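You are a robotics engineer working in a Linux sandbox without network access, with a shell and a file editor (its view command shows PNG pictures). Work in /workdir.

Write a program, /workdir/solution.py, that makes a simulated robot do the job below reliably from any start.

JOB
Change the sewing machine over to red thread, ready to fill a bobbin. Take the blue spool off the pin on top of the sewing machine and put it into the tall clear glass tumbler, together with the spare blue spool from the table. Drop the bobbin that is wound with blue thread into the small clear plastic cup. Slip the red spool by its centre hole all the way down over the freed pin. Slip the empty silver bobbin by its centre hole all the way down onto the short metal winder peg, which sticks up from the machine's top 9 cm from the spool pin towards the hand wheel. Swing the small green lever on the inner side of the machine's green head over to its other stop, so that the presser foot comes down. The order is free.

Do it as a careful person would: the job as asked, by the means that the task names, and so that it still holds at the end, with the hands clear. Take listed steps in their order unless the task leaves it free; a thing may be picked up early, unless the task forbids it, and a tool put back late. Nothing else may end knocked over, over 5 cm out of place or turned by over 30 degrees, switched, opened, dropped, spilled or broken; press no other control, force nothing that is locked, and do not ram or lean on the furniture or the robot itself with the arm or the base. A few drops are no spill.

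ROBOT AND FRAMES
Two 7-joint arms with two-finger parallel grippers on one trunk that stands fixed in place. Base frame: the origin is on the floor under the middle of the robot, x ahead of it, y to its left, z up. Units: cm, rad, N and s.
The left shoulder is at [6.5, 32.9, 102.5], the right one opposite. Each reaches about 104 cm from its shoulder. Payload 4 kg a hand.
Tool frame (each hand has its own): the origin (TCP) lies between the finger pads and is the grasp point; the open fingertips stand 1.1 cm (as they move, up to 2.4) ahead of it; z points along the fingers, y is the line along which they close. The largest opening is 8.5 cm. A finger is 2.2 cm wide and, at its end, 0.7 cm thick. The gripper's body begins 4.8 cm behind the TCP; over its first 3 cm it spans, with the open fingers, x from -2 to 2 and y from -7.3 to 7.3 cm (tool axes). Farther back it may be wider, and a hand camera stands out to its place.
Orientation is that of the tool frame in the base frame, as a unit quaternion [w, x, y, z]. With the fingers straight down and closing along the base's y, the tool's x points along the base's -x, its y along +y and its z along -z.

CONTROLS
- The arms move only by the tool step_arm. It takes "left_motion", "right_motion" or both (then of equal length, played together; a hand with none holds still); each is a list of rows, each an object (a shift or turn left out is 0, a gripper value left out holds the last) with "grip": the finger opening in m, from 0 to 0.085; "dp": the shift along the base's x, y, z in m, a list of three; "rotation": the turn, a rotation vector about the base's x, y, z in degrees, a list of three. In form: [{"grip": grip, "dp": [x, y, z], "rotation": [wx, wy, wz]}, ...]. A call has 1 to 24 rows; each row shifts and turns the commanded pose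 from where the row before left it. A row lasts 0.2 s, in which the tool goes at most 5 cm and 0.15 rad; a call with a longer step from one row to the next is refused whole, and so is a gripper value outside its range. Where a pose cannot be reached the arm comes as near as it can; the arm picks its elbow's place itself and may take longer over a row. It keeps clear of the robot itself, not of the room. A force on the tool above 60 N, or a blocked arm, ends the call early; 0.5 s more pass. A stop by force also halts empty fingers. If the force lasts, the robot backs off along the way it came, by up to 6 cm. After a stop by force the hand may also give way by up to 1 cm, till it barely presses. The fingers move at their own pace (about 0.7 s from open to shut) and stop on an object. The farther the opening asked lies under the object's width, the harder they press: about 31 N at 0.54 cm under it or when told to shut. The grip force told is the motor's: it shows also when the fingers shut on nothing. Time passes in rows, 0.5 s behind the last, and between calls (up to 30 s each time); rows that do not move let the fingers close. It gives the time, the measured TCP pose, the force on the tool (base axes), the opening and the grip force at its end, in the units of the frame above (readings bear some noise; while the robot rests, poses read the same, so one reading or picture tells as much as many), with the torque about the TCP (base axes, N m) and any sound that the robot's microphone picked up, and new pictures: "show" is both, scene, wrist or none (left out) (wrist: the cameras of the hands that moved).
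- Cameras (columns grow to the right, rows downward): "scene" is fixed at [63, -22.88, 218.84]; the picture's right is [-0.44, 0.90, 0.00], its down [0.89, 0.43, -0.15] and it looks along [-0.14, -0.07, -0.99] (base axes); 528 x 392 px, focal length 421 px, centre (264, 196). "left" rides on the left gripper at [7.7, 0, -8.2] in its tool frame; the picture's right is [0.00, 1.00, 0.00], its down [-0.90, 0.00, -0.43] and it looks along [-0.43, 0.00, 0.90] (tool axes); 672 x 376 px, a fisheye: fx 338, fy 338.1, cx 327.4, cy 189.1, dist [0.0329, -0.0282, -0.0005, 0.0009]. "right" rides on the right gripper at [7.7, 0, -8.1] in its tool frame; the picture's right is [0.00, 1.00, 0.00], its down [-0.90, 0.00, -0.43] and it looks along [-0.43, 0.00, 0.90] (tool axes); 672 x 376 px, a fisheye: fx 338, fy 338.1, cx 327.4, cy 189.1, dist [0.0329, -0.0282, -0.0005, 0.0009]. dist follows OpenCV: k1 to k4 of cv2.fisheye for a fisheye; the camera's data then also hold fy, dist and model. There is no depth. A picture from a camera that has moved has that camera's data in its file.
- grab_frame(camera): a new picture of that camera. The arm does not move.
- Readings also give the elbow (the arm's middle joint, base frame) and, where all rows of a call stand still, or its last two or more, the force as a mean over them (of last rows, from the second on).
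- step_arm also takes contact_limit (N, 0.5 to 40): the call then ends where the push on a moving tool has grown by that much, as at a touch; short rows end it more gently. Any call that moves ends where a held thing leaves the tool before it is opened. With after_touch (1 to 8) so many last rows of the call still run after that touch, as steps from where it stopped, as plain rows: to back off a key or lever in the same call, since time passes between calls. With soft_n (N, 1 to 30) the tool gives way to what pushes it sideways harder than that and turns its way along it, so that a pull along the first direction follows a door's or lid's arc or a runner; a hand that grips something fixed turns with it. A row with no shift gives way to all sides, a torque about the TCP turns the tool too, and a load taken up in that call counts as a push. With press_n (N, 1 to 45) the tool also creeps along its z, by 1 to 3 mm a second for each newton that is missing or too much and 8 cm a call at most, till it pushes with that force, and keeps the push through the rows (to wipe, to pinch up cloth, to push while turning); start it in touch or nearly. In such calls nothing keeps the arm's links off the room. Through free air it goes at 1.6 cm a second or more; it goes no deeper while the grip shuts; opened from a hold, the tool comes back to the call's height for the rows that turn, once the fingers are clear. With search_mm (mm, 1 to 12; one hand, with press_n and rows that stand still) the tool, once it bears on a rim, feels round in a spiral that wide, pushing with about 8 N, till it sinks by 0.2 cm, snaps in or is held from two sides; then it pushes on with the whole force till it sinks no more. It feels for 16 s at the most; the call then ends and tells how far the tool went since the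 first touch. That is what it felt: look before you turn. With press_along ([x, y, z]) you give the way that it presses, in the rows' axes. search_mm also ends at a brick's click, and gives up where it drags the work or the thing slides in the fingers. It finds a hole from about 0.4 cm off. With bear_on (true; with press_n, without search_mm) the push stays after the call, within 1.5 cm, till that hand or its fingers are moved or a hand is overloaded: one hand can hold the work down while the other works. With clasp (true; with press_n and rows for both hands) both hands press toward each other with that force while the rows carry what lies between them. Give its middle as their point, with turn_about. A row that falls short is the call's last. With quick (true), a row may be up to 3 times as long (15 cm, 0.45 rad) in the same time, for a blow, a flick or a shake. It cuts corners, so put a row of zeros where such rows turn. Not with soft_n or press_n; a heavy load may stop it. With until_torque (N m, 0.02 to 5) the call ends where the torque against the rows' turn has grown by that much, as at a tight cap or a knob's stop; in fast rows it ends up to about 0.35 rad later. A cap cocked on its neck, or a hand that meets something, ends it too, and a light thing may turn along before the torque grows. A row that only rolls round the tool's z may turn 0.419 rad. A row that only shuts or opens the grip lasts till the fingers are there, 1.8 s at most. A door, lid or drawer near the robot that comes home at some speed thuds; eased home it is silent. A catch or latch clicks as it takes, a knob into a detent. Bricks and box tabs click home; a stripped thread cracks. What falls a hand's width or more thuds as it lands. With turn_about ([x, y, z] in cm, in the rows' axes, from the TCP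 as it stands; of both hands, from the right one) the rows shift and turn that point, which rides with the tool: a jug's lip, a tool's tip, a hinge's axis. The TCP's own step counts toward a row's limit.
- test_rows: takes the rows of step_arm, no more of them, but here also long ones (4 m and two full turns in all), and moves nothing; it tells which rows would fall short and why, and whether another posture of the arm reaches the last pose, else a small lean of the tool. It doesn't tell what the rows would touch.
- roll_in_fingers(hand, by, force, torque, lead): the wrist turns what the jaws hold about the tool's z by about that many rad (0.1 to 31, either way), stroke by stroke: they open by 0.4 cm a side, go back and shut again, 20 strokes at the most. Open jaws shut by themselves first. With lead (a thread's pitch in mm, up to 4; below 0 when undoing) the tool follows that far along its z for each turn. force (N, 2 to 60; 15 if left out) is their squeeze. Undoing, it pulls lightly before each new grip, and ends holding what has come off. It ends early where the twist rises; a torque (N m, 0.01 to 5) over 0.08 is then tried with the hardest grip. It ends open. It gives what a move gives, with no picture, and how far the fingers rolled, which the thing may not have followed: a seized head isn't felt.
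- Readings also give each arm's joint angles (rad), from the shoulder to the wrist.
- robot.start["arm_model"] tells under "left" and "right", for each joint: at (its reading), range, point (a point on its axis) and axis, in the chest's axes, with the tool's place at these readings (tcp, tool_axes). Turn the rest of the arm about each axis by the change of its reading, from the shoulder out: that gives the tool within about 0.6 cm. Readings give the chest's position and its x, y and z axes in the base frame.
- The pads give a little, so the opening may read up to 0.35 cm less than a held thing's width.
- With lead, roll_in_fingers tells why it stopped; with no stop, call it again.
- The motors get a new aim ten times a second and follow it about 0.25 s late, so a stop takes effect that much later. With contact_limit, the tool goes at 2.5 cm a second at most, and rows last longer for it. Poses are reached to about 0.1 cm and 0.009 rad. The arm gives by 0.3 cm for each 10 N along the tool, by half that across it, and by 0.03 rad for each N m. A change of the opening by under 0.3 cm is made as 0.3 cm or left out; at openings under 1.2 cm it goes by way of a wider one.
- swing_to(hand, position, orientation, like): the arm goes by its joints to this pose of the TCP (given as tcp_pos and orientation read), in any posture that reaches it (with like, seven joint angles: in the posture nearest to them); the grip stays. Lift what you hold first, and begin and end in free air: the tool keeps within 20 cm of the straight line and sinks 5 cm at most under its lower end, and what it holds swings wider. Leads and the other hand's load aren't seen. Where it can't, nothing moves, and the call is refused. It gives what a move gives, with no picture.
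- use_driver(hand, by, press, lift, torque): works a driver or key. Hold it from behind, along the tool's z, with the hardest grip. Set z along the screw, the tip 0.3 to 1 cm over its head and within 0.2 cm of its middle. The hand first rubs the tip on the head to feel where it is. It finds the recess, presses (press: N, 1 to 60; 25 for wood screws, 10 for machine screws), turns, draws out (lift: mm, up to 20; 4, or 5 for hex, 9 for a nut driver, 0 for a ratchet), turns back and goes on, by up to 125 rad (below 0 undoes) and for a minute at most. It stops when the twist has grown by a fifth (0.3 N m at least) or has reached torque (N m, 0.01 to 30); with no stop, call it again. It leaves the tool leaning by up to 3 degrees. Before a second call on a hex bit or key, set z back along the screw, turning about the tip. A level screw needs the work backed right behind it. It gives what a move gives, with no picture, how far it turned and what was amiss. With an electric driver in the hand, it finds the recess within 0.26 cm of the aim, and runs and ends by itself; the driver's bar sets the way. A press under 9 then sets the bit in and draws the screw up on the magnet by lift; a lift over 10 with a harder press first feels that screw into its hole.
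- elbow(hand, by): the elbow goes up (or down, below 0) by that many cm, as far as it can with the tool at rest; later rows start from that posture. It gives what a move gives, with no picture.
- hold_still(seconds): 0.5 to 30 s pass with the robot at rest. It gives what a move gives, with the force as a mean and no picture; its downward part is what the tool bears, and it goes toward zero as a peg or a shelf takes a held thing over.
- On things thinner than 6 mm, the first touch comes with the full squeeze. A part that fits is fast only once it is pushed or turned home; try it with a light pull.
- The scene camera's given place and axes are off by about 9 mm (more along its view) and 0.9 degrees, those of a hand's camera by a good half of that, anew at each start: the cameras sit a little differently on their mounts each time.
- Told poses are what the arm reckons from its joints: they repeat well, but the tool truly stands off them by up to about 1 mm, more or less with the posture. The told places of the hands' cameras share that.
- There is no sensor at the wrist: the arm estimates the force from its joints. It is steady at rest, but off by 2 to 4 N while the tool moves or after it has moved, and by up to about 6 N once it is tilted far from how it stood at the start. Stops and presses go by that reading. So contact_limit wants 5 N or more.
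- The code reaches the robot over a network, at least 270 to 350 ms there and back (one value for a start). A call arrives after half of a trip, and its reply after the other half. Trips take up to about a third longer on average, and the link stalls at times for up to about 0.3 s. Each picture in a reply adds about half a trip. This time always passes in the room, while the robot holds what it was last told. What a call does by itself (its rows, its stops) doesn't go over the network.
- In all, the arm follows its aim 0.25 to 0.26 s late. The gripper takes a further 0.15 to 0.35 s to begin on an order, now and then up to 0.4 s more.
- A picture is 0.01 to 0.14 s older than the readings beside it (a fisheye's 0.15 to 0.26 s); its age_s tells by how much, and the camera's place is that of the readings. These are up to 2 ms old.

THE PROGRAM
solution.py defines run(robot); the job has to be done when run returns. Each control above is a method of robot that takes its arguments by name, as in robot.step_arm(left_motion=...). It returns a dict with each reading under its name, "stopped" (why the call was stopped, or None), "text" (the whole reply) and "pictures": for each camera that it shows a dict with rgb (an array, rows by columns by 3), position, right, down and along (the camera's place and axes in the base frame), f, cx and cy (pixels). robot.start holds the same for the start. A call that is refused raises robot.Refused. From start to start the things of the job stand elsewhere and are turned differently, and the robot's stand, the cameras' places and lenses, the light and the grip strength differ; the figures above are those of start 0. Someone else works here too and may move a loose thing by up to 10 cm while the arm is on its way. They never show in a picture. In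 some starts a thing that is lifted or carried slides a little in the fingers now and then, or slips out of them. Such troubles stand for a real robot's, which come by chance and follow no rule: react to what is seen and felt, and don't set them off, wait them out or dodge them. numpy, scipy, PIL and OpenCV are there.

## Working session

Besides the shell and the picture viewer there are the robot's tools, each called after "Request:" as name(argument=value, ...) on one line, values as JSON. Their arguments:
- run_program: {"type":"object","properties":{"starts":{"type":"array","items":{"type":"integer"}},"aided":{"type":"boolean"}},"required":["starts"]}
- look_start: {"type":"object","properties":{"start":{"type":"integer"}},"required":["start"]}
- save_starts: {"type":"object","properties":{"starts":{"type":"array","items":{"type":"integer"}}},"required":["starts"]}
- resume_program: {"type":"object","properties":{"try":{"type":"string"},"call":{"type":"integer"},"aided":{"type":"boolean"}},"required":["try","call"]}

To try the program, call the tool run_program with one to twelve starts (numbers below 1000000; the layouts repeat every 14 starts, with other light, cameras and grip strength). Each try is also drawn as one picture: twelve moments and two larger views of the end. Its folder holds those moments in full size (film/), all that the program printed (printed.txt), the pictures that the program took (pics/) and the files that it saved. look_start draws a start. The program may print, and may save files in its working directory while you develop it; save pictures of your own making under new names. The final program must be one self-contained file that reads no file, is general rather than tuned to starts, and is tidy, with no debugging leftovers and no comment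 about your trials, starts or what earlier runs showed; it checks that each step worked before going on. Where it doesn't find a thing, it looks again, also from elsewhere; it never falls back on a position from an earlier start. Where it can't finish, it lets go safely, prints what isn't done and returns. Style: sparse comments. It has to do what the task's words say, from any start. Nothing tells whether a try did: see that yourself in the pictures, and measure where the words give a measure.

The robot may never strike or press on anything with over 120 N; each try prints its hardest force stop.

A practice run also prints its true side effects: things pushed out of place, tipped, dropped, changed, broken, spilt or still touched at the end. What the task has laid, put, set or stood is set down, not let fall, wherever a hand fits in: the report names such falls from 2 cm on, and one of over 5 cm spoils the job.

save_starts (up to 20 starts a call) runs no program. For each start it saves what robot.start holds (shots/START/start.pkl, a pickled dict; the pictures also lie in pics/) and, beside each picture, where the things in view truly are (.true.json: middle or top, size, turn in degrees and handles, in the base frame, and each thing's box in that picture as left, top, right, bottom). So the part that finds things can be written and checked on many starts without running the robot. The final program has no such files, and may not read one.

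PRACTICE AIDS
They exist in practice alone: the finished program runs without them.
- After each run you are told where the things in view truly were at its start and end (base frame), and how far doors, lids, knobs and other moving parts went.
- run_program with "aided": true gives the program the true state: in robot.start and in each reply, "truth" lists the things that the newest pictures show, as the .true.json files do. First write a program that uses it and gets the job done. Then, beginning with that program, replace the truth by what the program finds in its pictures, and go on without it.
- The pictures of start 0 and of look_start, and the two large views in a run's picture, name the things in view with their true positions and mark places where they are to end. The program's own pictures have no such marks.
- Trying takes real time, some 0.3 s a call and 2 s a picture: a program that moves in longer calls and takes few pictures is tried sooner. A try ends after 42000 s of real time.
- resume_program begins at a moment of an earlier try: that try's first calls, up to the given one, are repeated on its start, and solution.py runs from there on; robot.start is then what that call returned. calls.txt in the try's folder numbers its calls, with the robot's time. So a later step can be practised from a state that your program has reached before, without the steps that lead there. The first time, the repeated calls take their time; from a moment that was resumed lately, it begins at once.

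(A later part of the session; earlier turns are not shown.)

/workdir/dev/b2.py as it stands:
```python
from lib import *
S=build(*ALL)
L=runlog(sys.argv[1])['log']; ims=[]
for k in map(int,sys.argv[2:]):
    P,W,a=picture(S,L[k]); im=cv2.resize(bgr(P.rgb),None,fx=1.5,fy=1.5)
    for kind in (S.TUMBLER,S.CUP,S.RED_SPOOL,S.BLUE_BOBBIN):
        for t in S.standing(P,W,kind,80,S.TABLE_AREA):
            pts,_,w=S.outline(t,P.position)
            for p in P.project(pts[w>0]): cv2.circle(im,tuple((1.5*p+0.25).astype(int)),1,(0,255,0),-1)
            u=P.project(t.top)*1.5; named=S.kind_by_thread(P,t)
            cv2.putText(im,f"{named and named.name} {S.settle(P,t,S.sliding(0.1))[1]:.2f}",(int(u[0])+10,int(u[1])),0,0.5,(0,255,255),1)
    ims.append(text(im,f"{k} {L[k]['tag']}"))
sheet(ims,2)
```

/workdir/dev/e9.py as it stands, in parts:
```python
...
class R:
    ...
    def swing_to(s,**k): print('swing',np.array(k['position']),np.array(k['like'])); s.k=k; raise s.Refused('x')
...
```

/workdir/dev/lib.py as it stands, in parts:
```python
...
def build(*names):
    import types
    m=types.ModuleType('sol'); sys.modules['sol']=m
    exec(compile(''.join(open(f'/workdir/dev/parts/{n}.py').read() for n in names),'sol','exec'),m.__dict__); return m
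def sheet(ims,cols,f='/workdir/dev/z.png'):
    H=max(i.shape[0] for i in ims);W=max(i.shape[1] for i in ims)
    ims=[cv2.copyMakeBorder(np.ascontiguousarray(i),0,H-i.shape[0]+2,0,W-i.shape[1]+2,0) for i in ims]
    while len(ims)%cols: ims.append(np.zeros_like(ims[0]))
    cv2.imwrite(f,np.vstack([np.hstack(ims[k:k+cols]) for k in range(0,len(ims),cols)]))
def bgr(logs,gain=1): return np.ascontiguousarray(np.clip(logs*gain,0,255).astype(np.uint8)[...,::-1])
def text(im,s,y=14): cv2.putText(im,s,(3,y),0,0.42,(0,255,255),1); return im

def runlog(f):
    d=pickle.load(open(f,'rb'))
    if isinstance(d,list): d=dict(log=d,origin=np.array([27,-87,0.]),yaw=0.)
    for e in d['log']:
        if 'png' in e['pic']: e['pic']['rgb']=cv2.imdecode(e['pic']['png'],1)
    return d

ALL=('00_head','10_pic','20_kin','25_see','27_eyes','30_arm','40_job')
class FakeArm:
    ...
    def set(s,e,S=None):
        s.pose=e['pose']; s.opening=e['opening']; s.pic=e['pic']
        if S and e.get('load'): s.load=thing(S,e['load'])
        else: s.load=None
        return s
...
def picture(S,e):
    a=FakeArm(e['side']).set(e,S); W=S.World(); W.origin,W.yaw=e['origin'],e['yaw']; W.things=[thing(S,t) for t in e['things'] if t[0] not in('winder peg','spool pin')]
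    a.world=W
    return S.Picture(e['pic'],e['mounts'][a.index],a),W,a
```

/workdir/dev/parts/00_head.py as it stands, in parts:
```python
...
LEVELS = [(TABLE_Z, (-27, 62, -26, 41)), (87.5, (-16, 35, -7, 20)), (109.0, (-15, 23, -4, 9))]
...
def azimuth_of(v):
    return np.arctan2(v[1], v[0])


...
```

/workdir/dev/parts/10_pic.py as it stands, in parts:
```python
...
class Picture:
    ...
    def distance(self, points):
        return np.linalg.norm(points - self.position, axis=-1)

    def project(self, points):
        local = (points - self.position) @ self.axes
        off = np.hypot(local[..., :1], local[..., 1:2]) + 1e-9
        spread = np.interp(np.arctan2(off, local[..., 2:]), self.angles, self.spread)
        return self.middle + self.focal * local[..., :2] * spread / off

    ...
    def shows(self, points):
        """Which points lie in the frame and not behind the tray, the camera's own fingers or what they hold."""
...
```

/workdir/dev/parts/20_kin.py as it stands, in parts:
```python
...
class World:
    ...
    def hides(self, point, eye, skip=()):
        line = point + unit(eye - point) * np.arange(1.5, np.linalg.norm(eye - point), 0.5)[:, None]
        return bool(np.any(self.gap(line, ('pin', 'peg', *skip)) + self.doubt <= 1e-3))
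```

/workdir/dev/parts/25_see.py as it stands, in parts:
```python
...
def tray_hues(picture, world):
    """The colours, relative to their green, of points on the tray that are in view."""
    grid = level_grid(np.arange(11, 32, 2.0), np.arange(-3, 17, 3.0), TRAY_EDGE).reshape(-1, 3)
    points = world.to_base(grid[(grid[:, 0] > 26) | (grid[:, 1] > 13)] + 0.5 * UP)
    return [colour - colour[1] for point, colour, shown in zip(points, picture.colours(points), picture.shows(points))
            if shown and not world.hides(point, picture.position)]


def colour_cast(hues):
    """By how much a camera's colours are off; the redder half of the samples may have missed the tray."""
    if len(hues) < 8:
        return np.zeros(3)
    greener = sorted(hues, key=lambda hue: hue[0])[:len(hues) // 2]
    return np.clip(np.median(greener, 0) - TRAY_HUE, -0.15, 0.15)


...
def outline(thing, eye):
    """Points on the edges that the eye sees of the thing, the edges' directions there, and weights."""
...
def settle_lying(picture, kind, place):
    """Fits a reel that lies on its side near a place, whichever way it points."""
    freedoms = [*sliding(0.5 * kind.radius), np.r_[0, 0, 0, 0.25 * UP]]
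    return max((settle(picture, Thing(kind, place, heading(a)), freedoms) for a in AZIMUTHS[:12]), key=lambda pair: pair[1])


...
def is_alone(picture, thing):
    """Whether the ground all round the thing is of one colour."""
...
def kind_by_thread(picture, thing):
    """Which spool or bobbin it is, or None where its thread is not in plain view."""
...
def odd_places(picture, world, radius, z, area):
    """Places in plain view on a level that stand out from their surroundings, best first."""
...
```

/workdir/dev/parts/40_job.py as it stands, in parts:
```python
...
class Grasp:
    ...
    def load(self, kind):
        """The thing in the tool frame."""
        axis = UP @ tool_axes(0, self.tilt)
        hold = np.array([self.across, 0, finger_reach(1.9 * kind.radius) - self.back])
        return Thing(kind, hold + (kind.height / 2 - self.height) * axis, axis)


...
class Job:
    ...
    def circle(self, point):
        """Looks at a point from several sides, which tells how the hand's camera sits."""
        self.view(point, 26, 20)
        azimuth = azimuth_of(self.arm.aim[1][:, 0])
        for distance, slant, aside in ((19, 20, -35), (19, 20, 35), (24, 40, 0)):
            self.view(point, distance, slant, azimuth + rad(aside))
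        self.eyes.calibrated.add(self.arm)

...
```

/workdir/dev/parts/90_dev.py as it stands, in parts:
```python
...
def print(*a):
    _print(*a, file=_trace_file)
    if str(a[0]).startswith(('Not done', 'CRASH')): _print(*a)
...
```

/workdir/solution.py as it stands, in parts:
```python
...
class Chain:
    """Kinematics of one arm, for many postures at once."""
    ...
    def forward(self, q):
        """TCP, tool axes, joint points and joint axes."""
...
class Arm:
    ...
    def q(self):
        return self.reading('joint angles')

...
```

View /workdir/dev/z.png

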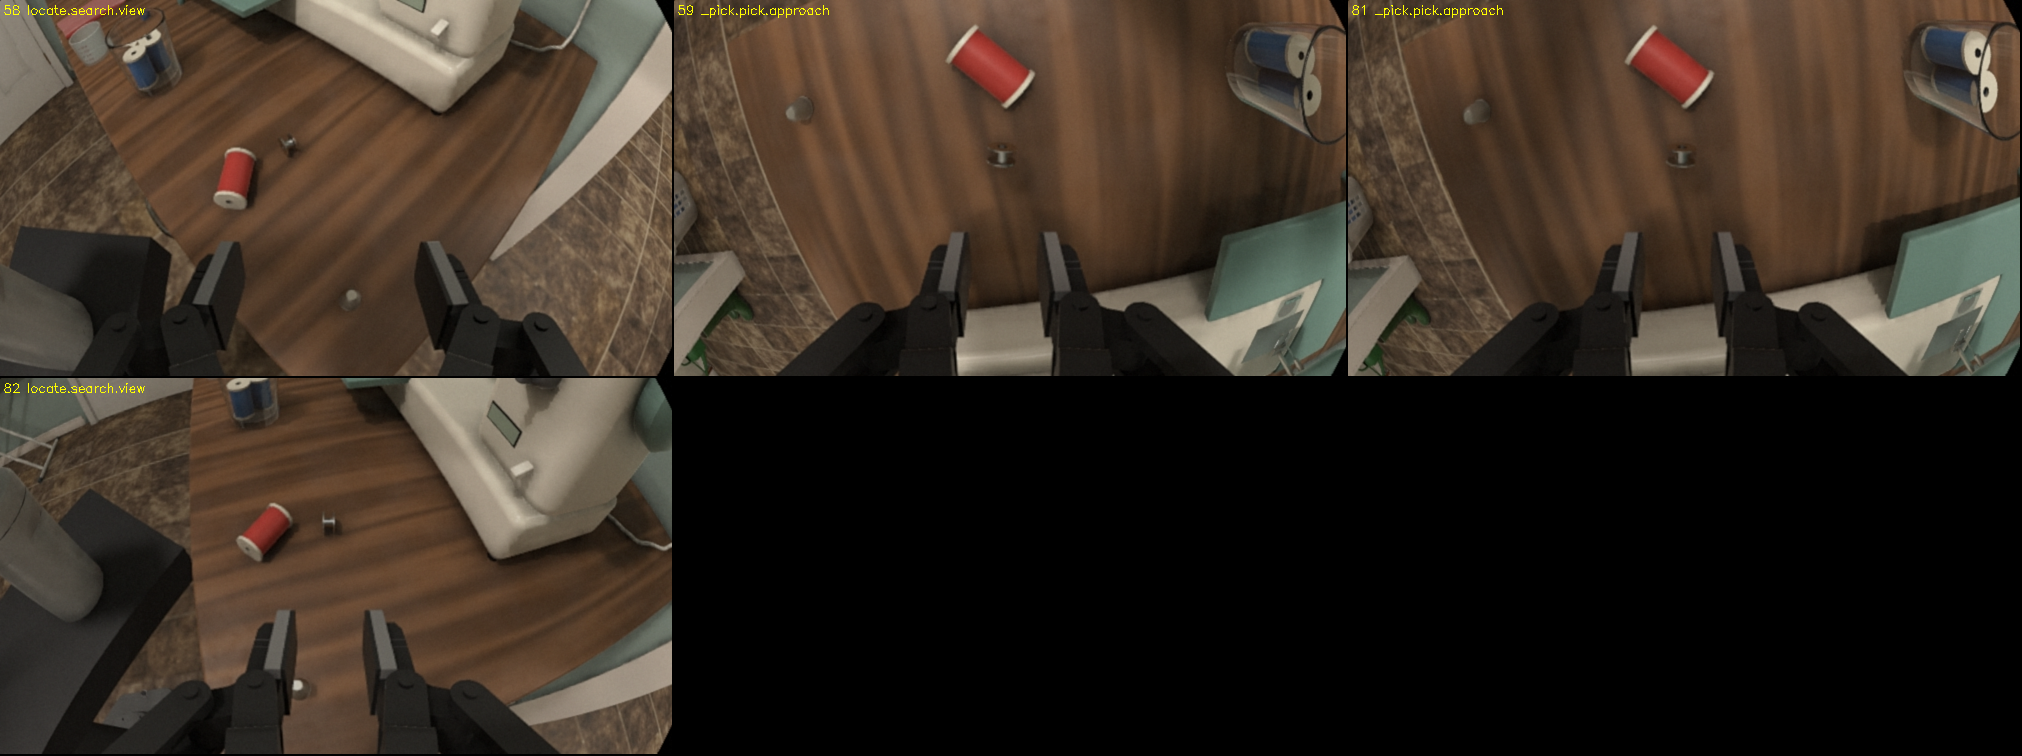

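```bash
cd /workdir/dev; cat > f1.py <<'E'
from lib import *
S=build(*ALL)
import os
seen=0
for f in sorted(glob.glob('../runs/0[23]*_start*/log.pkl')):
    try: d=pickle.load(open(f,'rb'))
    except Exception: continue
    L=d['log'] if isinstance(d,dict) else d
    n=0; names=set()
    for k,e in enumerate(L):
        for t in e.get('truth') or []:
            if t['name']=='bobbin' and t.get('tilt',0)>60 and t.get('tilt',0)<120 and t['centre'][2]<81.2:
                n+=1; names.add(tuple(np.round(t['centre'],0)))
                if not seen: print(t); seen=1
    if n: print(f,n,names)
E
python3 f1.py
```

```text
{'name': 'bobbin', 'centre': [56.6, -22.9, 80.9], 'size': [2.1, 1.8, 1.2], 'yaw': -1.0, 'tilt': 90, 'foot_top_z': [79.5, 82.3]}
../runs/020_start14/log.pkl 3 {(np.float64(57.0), np.float64(-23.0), np.float64(81.0))}
../runs/032_start63/log.pkl 70 {(np.float64(33.0), np.float64(54.0), np.float64(81.0))}
../runs/032_start66/log.pkl 82 {(np.float64(65.0), np.float64(12.0), np.float64(81.0))}
```

```bash
cd /workdir/dev; cat > f2.py <<'E'
from lib import *
S=build(*ALL)
ims=[]
for f in sys.argv[1:]:
    L=runlog(f)['log']; hues=([],[]); shown=0
    for k,e in enumerate(L):
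        if e['side']=='scene': continue
        P,W,a=picture(S,e); h=hues[a.index]; h+=S.tray_hues(P,W); P.rgb/=np.exp(S.colour_cast(h))
        for t in e.get('truth') or []:
            if t['name']=='bobbin' and 60<t.get('tilt',0)<120 and t['centre'][2]<81.2:
                c=np.array(t['centre']); d=P.distance(c)
                W.things=[x for x in W.things if x.kind.name!='empty bobbin']
                if d>45 or not P.shows(c[None])[0] or W.hides(c,P.position): continue
                odd=S.odd_places(P,W,1.05,80.91,S.LEVELS[0][1]); rank=[i for i,o in enumerate(odd) if np.linalg.norm(o-c)<1.3]
                th,fit=S.settle_lying(P,S.EMPTY_BOBBIN,odd[rank[0]] if rank else c)
                kd=S.kind_by_thread(P,th)
                print(k,f'd{d:.0f} rank{rank} fit {fit:.2f} err',(th.centre-c)[:2],f'az {np.degrees(S.azimuth_of(th.axis))%180:.0f} yaw',t['yaw'],kd and kd.name,'alone',S.is_alone(P,th))
                u=P.project(c); M=np.array([[5,0,100-5*u[0]],[0,5,100-5*u[1]]]); im=cv2.warpAffine(bgr(P.rgb,1.5),M,(200,200),flags=cv2.INTER_CUBIC)
                pts,_,w=S.outline(th,P.position)
                for p in P.project(pts[w>0]): cv2.circle(im,tuple((5*(p-u)+100).astype(int)),0,(0,255,0),-1)
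                ims.append(text(im,f'{k} {fit:.2f}')); shown+=1
        if shown>=18: break
sheet(ims,9)
E
python3 f2.py ../runs/032_start63/log.pkl ../runs/032_start66/log.pkl
```

```text
58 d34 rank[3] fit 0.60 err [-0.11  0.1 ] az 36 yaw 122.0 empty bobbin alone True
59 d25 rank[7] fit 0.51 err [-0.    0.07] az 34 yaw 122.0 None alone False
60 d34 rank[1] fit 0.56 err [0.52 0.29] az 4 yaw 122.0 empty bobbin alone True
62 d31 rank[2] fit 0.55 err [ 0.17 -0.31] az 26 yaw 122.0 empty bobbin alone True
64 d37 rank[2] fit 0.54 err [ 0.55 -0.48] az 142 yaw 122.0 empty bobbin alone True
70 d43 rank[9] fit 0.55 err [-0.    0.38] az 125 yaw 122.0 empty bobbin alone True
73 d44 rank[] fit 0.54 err [ 0.45 -0.04] az 179 yaw 122.0 empty bobbin alone True
78 d34 rank[3] fit 0.52 err [ 0.37 -0.04] az 62 yaw 122.0 empty bobbin alone True
80 d31 rank[4] fit 0.60 err [ 0.2  -0.27] az 35 yaw 122.0 empty bobbin alone True
81 d25 rank[6] fit 0.51 err [-0.03  0.14] az 33 yaw 122.0 empty bobbin alone True
82 d34 rank[3] fit 0.60 err [ 0.39 -0.26] az 30 yaw 122.0 empty bobbin alone True
83 d24 rank[8] fit 0.51 err [-0.1   0.08] az 20 yaw 122.0 empty bobbin alone True
84 d34 rank[3] fit 0.58 err [0.1  0.23] az 30 yaw 122.0 empty bobbin alone True
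85 d24 rank[12] fit 0.55 err [-0.03  0.09] az 31 yaw 122.0 empty bobbin alone True
86 d34 rank[3] fit 0.59 err [0.1  0.15] az 34 yaw 122.0 empty bobbin alone True
87 d25 rank[7] fit 0.53 err [-0.05  0.13] az 33 yaw 122.0 empty bobbin alone True
88 d34 rank[3] fit 0.61 err [-0.03 -0.06] az 40 yaw 122.0 empty bobbin alone True
96 d45 rank[] fit 0.59 err [0.05 0.5 ] az 131 yaw 122.0 None alone False
48 d31 rank[1] fit 0.64 err [0.9  0.58] az 34 yaw -101.0 None alone False
49 d33 rank[4] fit 0.55 err [-0.34  0.99] az 177 yaw -101.0 None alone False
50 d30 rank[] fit 0.60 err [0.02 0.  ] az 166 yaw -101.0 None alone False
53 d33 rank[2] fit 0.66 err [0.42 0.18] az 54 yaw -101.0 None alone False
57 d32 rank[2] fit 0.57 err [0.35 0.19] az 176 yaw -101.0 None alone False
58 d33 rank[] fit 0.62 err [ 0.03 -0.22] az 13 yaw -101.0 None alone False
59 d33 rank[] fit 0.61 err [ 0.04 -0.08] az 162 yaw -101.0 empty bobbin alone True
61 d38 rank[5] fit 0.47 err [-0.66 -0.65] az 94 yaw -101.0 None alone False
62 d33 rank[0] fit 0.68 err [ 0.13 -0.06] az 172 yaw -101.0 None alone False
66 d35 rank[] fit 0.58 err [ 0.61 -0.11] az 123 yaw -101.0 None alone False
67 d27 rank[4] fit 0.51 err [0.13 0.08] az 117 yaw -101.0 empty bobbin alone True
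68 d36 rank[] fit 0.60 err [0.1  0.06] az 171 yaw -101.0 None alone False
71 d39 rank[6] fit 0.60 err [-0.15 -0.95] az 149 yaw -101.0 None alone False
83 d31 rank[1] fit 0.62 err [0.9 0.6] az 33 yaw -101.0 None alone False
84 d33 rank[] fit 0.57 err [ 0.   -0.08] az 9 yaw -101.0 None alone False
85 d31 rank[] fit 0.62 err [0.05 0.  ] az 176 yaw -101.0 None alone False
88 d33 rank[1] fit 0.68 err [0.4  0.15] az 56 yaw -101.0 None alone False
92 d32 rank[5] fit 0.57 err [0.61 0.06] az 132 yaw -101.0 None alone False
```

View /workdir/dev/z.png

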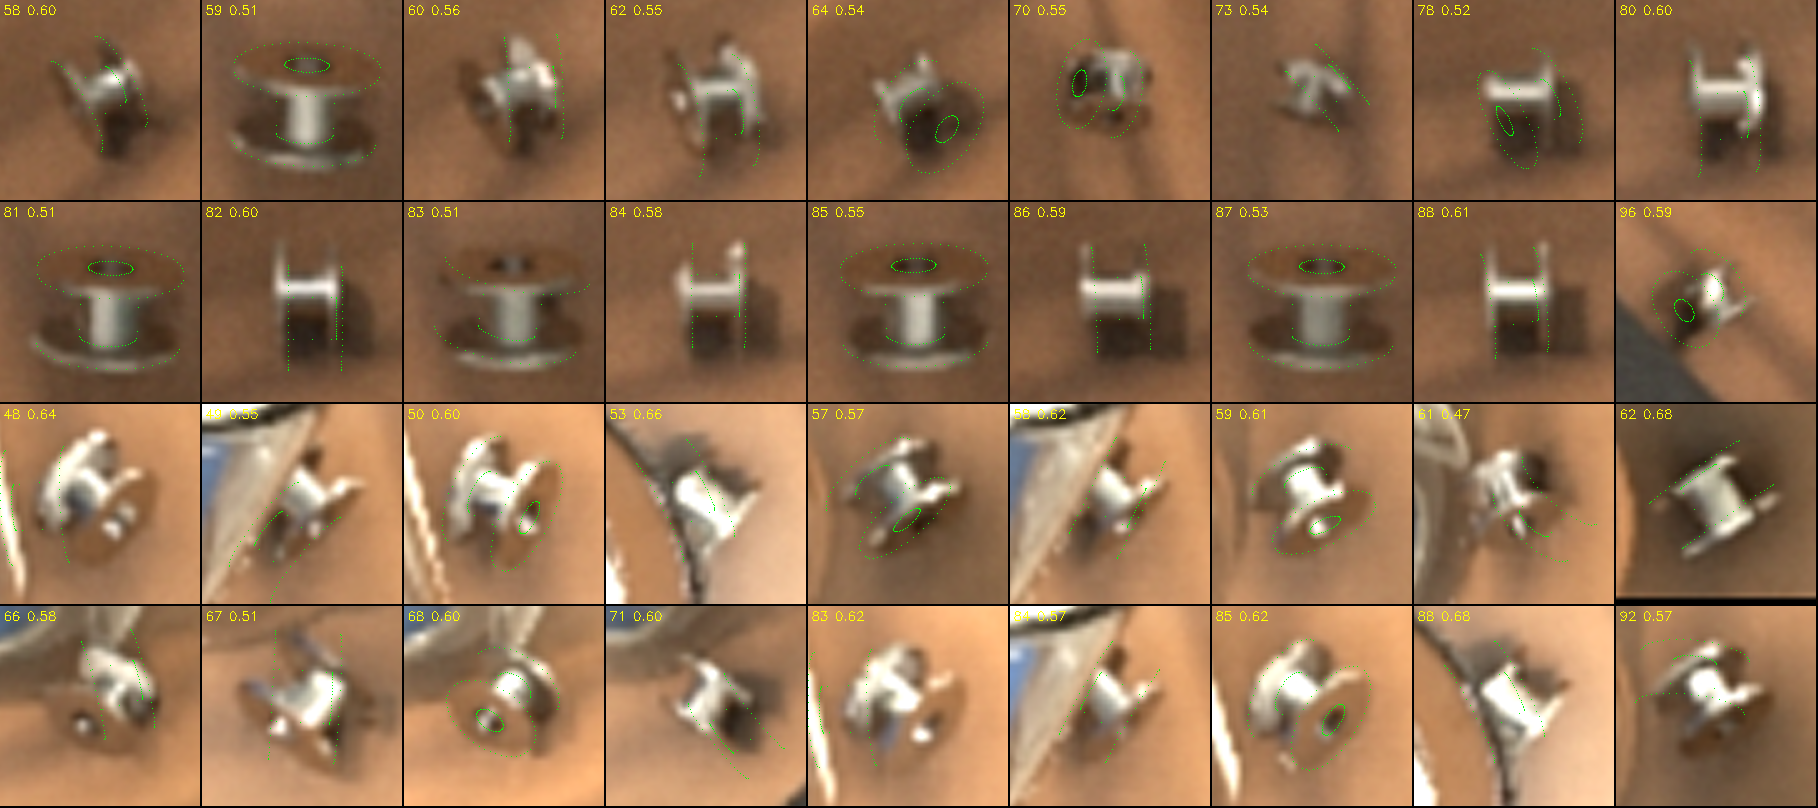

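```bash
cd /workdir/dev; sed -n 1,22p ../runs/032_start66/trace.txt | cut -c1-250; cat parts/t_lie.py; python3 b2.py ../runs/032_start66/log.pkl 2 3 4 5 6 7
```

```text
survey t 0.0
    reach right az -45 q [-2.47 -0.49 -2.34  0.62 -0.31  1.49 -0.13] cpu0.2
  [2] t10 <module>.run.survey r cpu0.5: blue_spool[-0.06  0.01] winder_peg[0.02 0.07] yaw 44.8
    reach right az -45 q [-2.42 -0.46 -2.35  0.89 -0.28  1.25 -0.1 ] cpu0.1
  [3] t12 survey.circle.view r cpu0.5: blue_spool[-0.01  0.2 ] winder_peg[0.13 0.29] yaw 44.8
    reach right az -75 q [-2.23 -0.76 -2.14  0.78 -0.12  1.28 -0.78] cpu0.1
  [4] t16 survey.circle.view r cpu0.6: blue_spool[-0.06 -0.13] winder_peg[ 0.04 -0.21] yaw 44.8
    reach right az -15 q [-2.56 -0.63 -1.94  1.02 -1.1   1.4   0.88] cpu0.2
  [5] t25 survey.circle.view r cpu0.6: blue_spool[-0.05 -0.14] winder_peg[-0.06 -0.15] yaw 44.8
    reach right az -45 q [-1.77 -0.82 -1.25  1.62 -1.28  0.89  0.59] cpu0.2
  [6] t30 survey.circle.view r cpu0.6: blue_spool[-0.06 -0.15] winder_peg[-0.06 -0.22] yaw 44.8
    reach right az -0 q [-1.94 -0.98 -1.82  1.85 -2.08  1.12  1.71] cpu0.2
  [7] t34 survey.search.view r cpu0.8: tumbler[-0.1  -0.15] blue_spool[-0.1  -0.07] empty_bobbin[-1.14 -1.55] yaw 0.1
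    reach right az -0 q [-1.97 -0.93 -1.78  2.13 -2.    1.24  1.93] cpu0.1
  [8] t37 survey.search.view r cpu0.7: empty_bobbin[ 0.02 -0.05] yaw 0.1
   MOVED empty bobbin [-23.64 -22.3    0.  ]
    reach right az -0 q [-2.07 -1.22 -1.96  1.61 -2.55  1.09  1.82] cpu0.2
  [9] t41 survey.search.view r cpu0.7: blue_spool[-0.1  -0.07] cup[-0.13 -0.23] blue_bobbin[-0.14 -0.18] yaw 45.0
    reach right az 15 q [-2.34 -0.8  -1.86  2.13 -1.76  1.59  2.32] cpu0.2
  [10] t50 survey.search.view r cpu0.6: tumbler[-0.08 -0.16] empty_bobbin[-0.02 -0.1 ] red_spool[-0.11 -0.13] yaw 45.0
stow blue spool t 49.6
    choose ([('r', 29), ('l', 20), ('l', 10), ('r', 36), ('l', 29), ('r', 43), ('l', 36), ('r', 52), ('l', 43), ('l', 52)], ('left', 20)) cpu1.1

def _lay(job, thing, spot):
    big = thing.kind.radius > 1.2
    g = Grasp(rad(-15), 0, 1.4, 3.0) if big else Grasp(rad(-35), 0.5, 0.5, 0.85)
    load = g.load(thing.kind)
    def ways(load):
        ats = [carrying(load, spot + 1.62 * UP, az, rad(-90)) for az in AZIMUTHS]
        rng = np.random.default_rng(int(abs(spot[0]) * 100))
        return Ways([Option([raised(at, 11), raised(at, 3), at], 6 * rng.random()) for at in ats], 2 * thing.kind.radius + 1)
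    job.fetch(thing, [g], ways)
    arm = job.arm
    o = arm.reach(ways(arm.load))
    arm.move(*o.poses[1:], shift=2)
    job.let_go(2 * thing.kind.radius + 1)
    arm.move(o.poses[0], shift=2)
    job.world.place(thing, standing_on(thing.kind, spot))
    return spot

def _work(self):
    self.attempt(self.survey)
    w = self.world; rng = np.random.default_rng(int(abs(w.origin[0]) * 1000))
    spots = []; special = 9
    for k, thing in enumerate((self.wound, self.empty)):
        spot = self.free_spots(self.arm)[0]
        if k == special: spot = w.to_base([16, 15, 87])
        if k == 9: spot = w.to_base([8, 2, 109])
        self.attempt(lambda: spots.append(_lay(self, thing, spot)))
    del LOG[:]
    self.eyes.loose = []
    for spot in spots * 6 + [w.to_base([x, 27, 82]) for x in (-15, 18, 36)]:
        with suppress(Trouble):
            self.view(spot + np.r_[rng.normal(size=2) * 4, 2], rng.uniform(22, 34), rng.uniform(12, 40), rng.uniform(0, 6.28) if rng.random() < 0.4 else None)
    self.attempt(lambda: self.use(None))
    return []
Job.work = _work
```

View /workdir/dev/z.png

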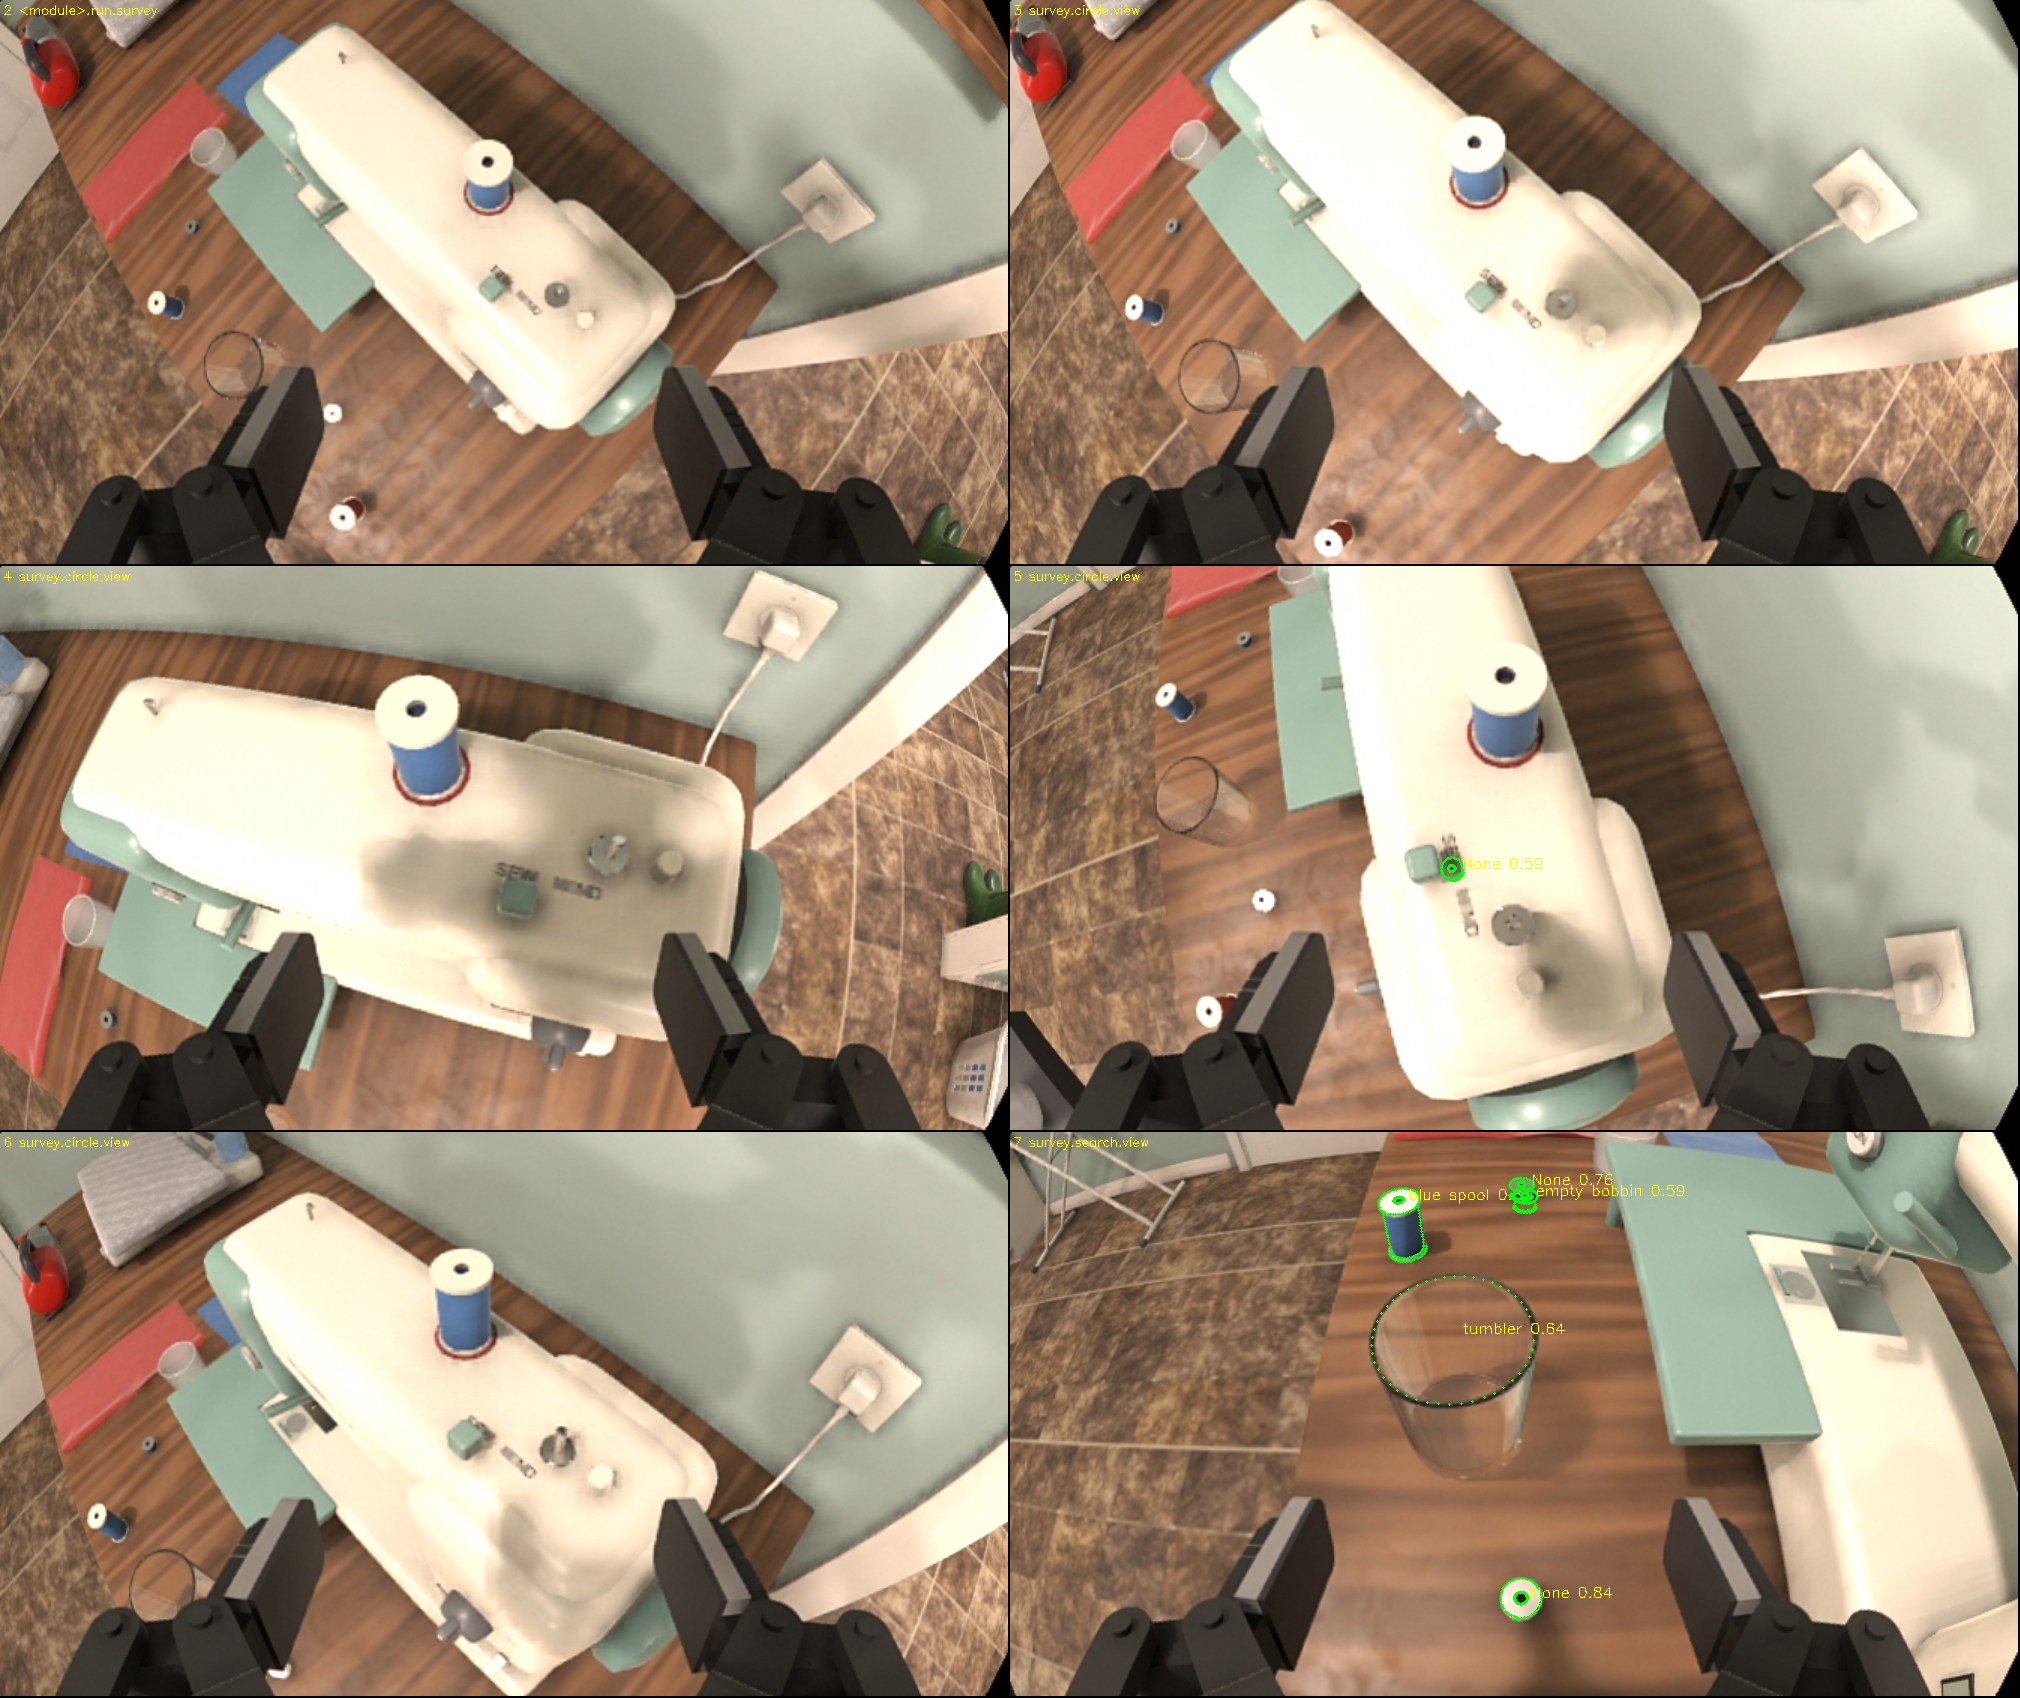

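```bash
cd /workdir/runs/032_start64; sed -n 100,135p trace.txt | cut -c1-200; head -3 calls.txt; awk '{print}' calls.txt | sed -n '95,135p' | cut -c1-150
```

```text
    count_spools (1, array([ 1.24,  0.6 , -0.  ])) cpu0.1
    verify True cpu3.7
stow blue spool t 316.9
    choose ([('r', 12), ('r', 2), ('r', 21), ('r', 28), ('r', 35), ('r', 44)], ('right', 21)) cpu0.9
pick blue spool right tilt21 t 316.9
    reach right az -71 q [-1.12  0.44  0.92  0.83  2.56 -1.69 -2.6 ] cpu0.6
  [46] t328 _pick.pick.approach r cpu0.5: blue_spool[0.03 0.01] winder_peg[ 0.01 -0.02] yaw 0.6
  [47] t331 _pick.pick.approach r cpu0.6: blue_spool[0.03 0.  ] yaw 0.6
    feel False left [-0.06 -0.02 -0.  ] cpu0.0
    load[48] [-0.05  0.01  3.75] pitch 21.0 change [0.01 0.01 0.01] 0.0 op 3.04 err [-0.02 -0.05  0.1 ] tilt 1 believed 0
   REFUSED it found no way there; nothing moved
   REFUSED it found no way there; nothing moved
   REFUSED it found no way there; nothing moved
   REFUSED it found no way there; nothing moved
   REFUSED it found no way there; nothing moved
   REFUSED it found no way there; nothing moved
   REFUSED it found no way there; nothing moved
   REFUSED it found no way there; nothing moved
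Trouble: no clear way leads there
recover t 352.8
set_down [30. 32. 80.] t 354.2
    reach right az 14 q [-0.32  0.32  0.76  1.87  2.46 -1.04 -1.48] cpu0.3
    load[49] [-0.2   0.01  3.69] pitch 21.0 change [-0.15  0.01 -0.06] 0.0 op 2.88 err [-0.   -0.02  0.17] tilt 2 believed 0
  [49] t359 recover.set_down.approach r cpu0.6: cup[ 0.07 -0.  ] blue_bobbin[0.08 0.  ] yaw 0.6
    load[50] [-0.26  0.08  3.67] pitch 21.0 change [-0.06  0.07 -0.02] -0.0 op 2.88 err [-0.01 -0.06  0.2 ] tilt 2 believed 0
  [50] t362 recover.set_down.approach r cpu0.7: cup[ 0.09 -0.01] blue_bobbin[ 0.08 -0.  ] yaw 0.6
    creep True left [ 0.01 -0.1   1.17] lag [ 0.01 -0.1   0.27] F [ 0.6 -0.2  7. ] cpu0.0
    let_go (array([ 41.77, -59.77,  80.17]), 4.07) cpu0.0
stow blue spool t 374.9
    choose ([('r', 12), ('r', 2), ('r', 21), ('r', 28), ('r', 35), ('r', 44)], ('right', 12)) cpu0.8
pick blue spool right tilt12 t 374.9
    reach right az 19 q [-0.26  0.39  0.79  1.8   2.59 -1.08 -1.52] cpu0.3
  [51] t378 _pick.pick.approach r cpu0.6: cup[0.07 0.02] blue_bobbin[0.08 0.02] blue_spool[0.08 0.02] yaw 0.6
  [52] t381 _pick.pick.approach r cpu0.5: cup[ 0.09 -0.  ] blue_bobbin[0.09 0.01] blue_spool[ 0.09 -0.01] yaw 0.6
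    feel False left [ 0.03 -0.05  0.04] cpu0.0
    load[53] [0.26 0.01 3.84] pitch 12.0 change [0.02 0.01 0.  ] 0.0 op 2.97 err [0.07 0.01 0.06] tilt 0 believed 0
1 0.2 s grab_frame
2 7.0 s step_arm
3 7.3 s grab_frame
95 261.0 s grab_frame
96 268.0 s swing_to
97 271.6 s swing_to
98 273.3 s swing_to
99 273.6 s grab_frame
100 278.6 s step_arm
101 279.0 s grab_frame
102 285.2 s step_arm
103 285.6 s grab_frame
104 292.3 s step_arm
105 292.6 s grab_frame
106 303.6 s step_arm
107 304.6 s step_arm
108 304.9 s grab_frame
109 308.2 s grab_frame
110 314.2 s swing_to
111 316.9 s swing_to
112 317.2 s grab_frame
113 326.6 s swing_to
114 328.2 s step_arm
115 328.8 s grab_frame
116 331.0 s step_arm
117 331.3 s grab_frame
118 334.3 s step_arm
119 335.8 s step_arm
120 336.1 s grab_frame
121 338.9 s step_arm
122 341.4 s swing_to
123 345.8 s swing_to
124 349.5 s swing_to
125 352.8 s swing_to
126 354.2 s step_arm
127 359.4 s step_arm
128 359.7 s grab_frame
129 362.4 s step_arm
130 362.8 s grab_frame
131 365.1 s step_arm
132 366.3 s step_arm
133 367.6 s step_arm
134 368.8 s step_arm
135 370.0 s step_arm
```

```bash
cd /workdir/dev; sed -n '140,152p' ../runs/032_start64/calls.txt; python3 - <<'E'
import pickle
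st=pickle.load(open('/workdir/shots/8/start.pkl','rb'))
src=''.join(open(f'/workdir/dev/parts/{n}.py').read() for n in ('00_head','20_kin'))
src+=f'''
np.set_printoptions(precision=2, suppress=True, linewidth=200)
MODEL={st['arm_model']['right']!r}
def run(robot):
    ch=Chain(MODEL,np.array({list(st['chest position'])!r}))
    last=robot.hold_still(seconds=0.5)
    q0=np.array(last['right_joint angles']); print('q0',q0,last['right_tcp_pos'])
    def go(q):
        p,r=ch.forward(q[None])[:2]; x,y,z,w=Rotation.from_matrix(r[0]).as_quat().tolist()
        try:
            a=robot.swing_to(hand='right',position=p[0].tolist(),orientation=[w,x,y,z],like=q.tolist()); print('  ok',q,np.array(a['right_joint angles']),p[0]); return True
        except robot.Refused as e: print('  refused',q,p[0],e); return False
    for target in ([-0.01,0.33,0.71,1.78,-0.02,1.2,-1.98],):
        for s in (0.5,0.25,0.35,0.42,0.6,0.7,1.0):
            print(s)
            if go(q0+s*(np.array(target)-q0)): go(q0)
'''
open('/workdir/solution.py','w').write(src)
E
```

```text
140 378.2 s step_arm
141 378.5 s grab_frame
142 380.8 s step_arm
143 381.2 s grab_frame
144 384.5 s step_arm
145 385.9 s step_arm
146 386.3 s grab_frame
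147 389.2 s step_arm
148 392.1 s swing_to
149 395.6 s swing_to
150 399.0 s swing_to
151 402.1 s step_arm
152 405.2 s step_arm
```

Request:
resume_program(try="032_start64", call=148)

```text
start 64: the program ran to its end; ended at 444 s after 13 calls; force stops 0; side effects: none; picture: runs/033_start64/film.png
truly, at the start (base frame, cm): thread spool middle [12.0, -92.0, 111.5], turned 90.0 degrees; tumbler middle [29.2, -58.9, 84.6], turned 178.0 degrees; thread spool middle [40.1, -63.0, 82.5], turned -115.0 degrees; bobbin middle [45.0, -68.3, 80.6], turned -1.0 degrees; dosing cup middle [52.4, -68.5, 82.6], turned 57.0 degrees; thread spool middle [10.5, -64.2, 82.5], turned 152.0 degrees; spool pin top [12.0, -92.0, 109.1], turned 180.0 degrees; bobbin middle [19.2, -62.3, 80.6], turned -15.0 degrees; bobbin winder top [3.5, -90.0, 109.4], turned 180.0 degrees; presser foot lever middle [24.7, -84.1, 97.7], turned to 50.0 degrees (shut 0.0, open 50.0); bobbin winder slider middle [6.8, -87.1, 109.8], slid to 0.0 (shut 0.0, open 2.0); sewing machine speed dial middle [2.5, -81.9, 99.0], turned to 55.0 degrees (shut 0.0, open 110.0); bobbin winder spindle middle [3.5, -90.0, 109.7], turned to 0.0 degrees (shut 0.0, open 360.0); sewing machine hand wheel middle [-5.4, -90.0, 102.5], turned to -0.0 degrees (shut 0.0, open 360.0); sewing machine power switch middle [-0.5, -81.9, 90.5], turned to -0.0 degrees (shut 0.0, open 50.0); sewing machine middle [21.0, -85.8, 96.7], turned 180.0 degrees
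truly, at the end (base frame, cm): thread spool middle [46.6, -57.0, 81.3], turned -95.0 degrees; tumbler middle [29.2, -58.9, 84.6], turned 178.0 degrees; thread spool middle [30.4, -58.3, 83.7], turned -130.0 degrees; bobbin middle [45.0, -68.3, 80.6], turned -1.0 degrees; dosing cup middle [52.4, -68.5, 82.6], turned 57.0 degrees; thread spool middle [10.5, -64.2, 82.5], turned 152.0 degrees; spool pin top [12.0, -92.0, 109.1], turned -180.0 degrees; bobbin winder top [3.5, -90.0, 109.4], turned -180.0 degrees; presser foot lever middle [24.7, -84.1, 97.7], turned to 49.8 degrees (shut 0.0, open 50.0); sewing machine run button middle [31.0, -83.1, 98.5], slid to -0.0 (shut 0.0, open 0.3); bobbin cover middle [30.5, -83.3, 87.6], slid to 0.0 (shut 0.0, open 3.6); sewing machine needle bar middle [30.5, -87.0, 92.7], slid to -0.0 (shut 0.0, open 1.4); presser foot middle [30.5, -88.4, 90.2], slid to 1.2 (shut 0.0, open 1.2); sewing machine middle [21.0, -85.8, 96.7], turned -180.0 degrees; red napkin middle [65.9, -67.1, 80.1], its own corners [[73.3, -52.7, 80.1], [72.3, -52.6, 80.1], [72.5, -80.9, 80.2], [72.7, -81.1, 80.1]], 52% lying open; bobbin winder slider middle [6.8, -87.1, 109.8], slid to 0.0 (shut 0.0, open 2.0)
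truly, parts that move: presser foot lever turns from 0 (shut) to 50 (open) degrees: 50 at the start, 49.8 to 50 on the way, 49.8 at the end; bobbin winder slider slides from 0 (shut) to 20 (open) mm: 0 at the start, 0 to 0 on the way, 0 at the end; sewing machine speed dial turns from 0 (shut) to 110 (open) degrees: 55 at the start, 55 to 55 on the way, 55 at the end; bobbin winder spindle turns from 0 (shut) to 360 (open) degrees: 0 at the start, 0 to 0 on the way, -0 at the end; sewing machine hand wheel turns from 0 (shut) to 360 (open) degrees: -0 at the start, -0 to -0 on the way, -0 at the end; sewing machine power switch turns from 0 (shut) to 50 (open) degrees: -0 at the start, -0 to -0 on the way, -0 at the end; sewing machine run button slides from 0 (shut) to 3 (open) mm: -0 at the start, -0 to -0 on the way, -0 at the end; bobbin cover slides from 0 (shut) to 36 (open) mm: 0 at the start, 0 to 0 on the way, 0 at the end
q0 [-0.05  0.12  0.88  1.69  2.84 -1.32 -1.8 ] [36.11, -56.48, 107.74]
0.5
  refused [-0.03  0.23  0.79  1.73  1.41 -0.06 -1.89] [ 56.16 -77.34 123.69] it found no way there; nothing moved
0.25
  ok [-0.04  0.17  0.83  1.71  2.13 -0.69 -1.85] [-0.05  0.17  0.82  1.71  2.13 -0.69 -1.85] [ 57.34 -63.62 117.62]
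  ok [-0.05  0.12  0.88  1.69  2.84 -1.32 -1.8 ] [-0.05  0.13  0.87  1.68  2.84 -1.33 -1.81] [ 36.15 -56.45 107.74]
0.35
  ok [-0.04  0.19  0.82  1.72  1.84 -0.44 -1.86] [-0.04  0.19  0.81  1.72  1.85 -0.44 -1.87] [ 59.54 -69.09 121.96]
  ok [-0.05  0.12  0.88  1.69  2.84 -1.32 -1.8 ] [-0.05  0.13  0.88  1.68  2.84 -1.33 -1.8 ] [ 36.15 -56.45 107.74]
0.42
  ok [-0.03  0.21  0.81  1.73  1.64 -0.26 -1.88] [-0.07  0.2   0.77  1.73  1.64 -0.26 -1.87] [ 58.84 -73.17 123.65]
  ok [-0.05  0.12  0.88  1.69  2.84 -1.32 -1.8 ] [-0.08  0.2   0.89  1.61  2.69 -1.34 -1.8 ] [ 36.15 -56.45 107.74]
0.6
  ok [-0.03  0.25  0.78  1.74  1.12  0.19 -1.91] [-0.03  0.25  0.77  1.74  1.1   0.19 -1.89] [ 50.94 -80.59 120.69]
  ok [-0.05  0.12  0.88  1.69  2.84 -1.32 -1.8 ] [-0.04  0.12  0.9   1.69  2.83 -1.32 -1.8 ] [ 36.15 -56.45 107.74]
0.7
  ok [-0.02  0.27  0.76  1.75  0.84  0.44 -1.93] [-0.04  0.27  0.73  1.75  0.87  0.45 -1.95] [ 44.95 -80.38 114.94]
  ok [-0.05  0.12  0.88  1.69  2.84 -1.32 -1.8 ] [-0.03  0.12  0.9   1.69  2.84 -1.32 -1.8 ] [ 36.15 -56.45 107.74]
1.0
  refused [-0.01  0.33  0.71  1.78 -0.02  1.2  -1.98] [ 34.18 -56.31  98.04] it found no way there; nothing moved
```

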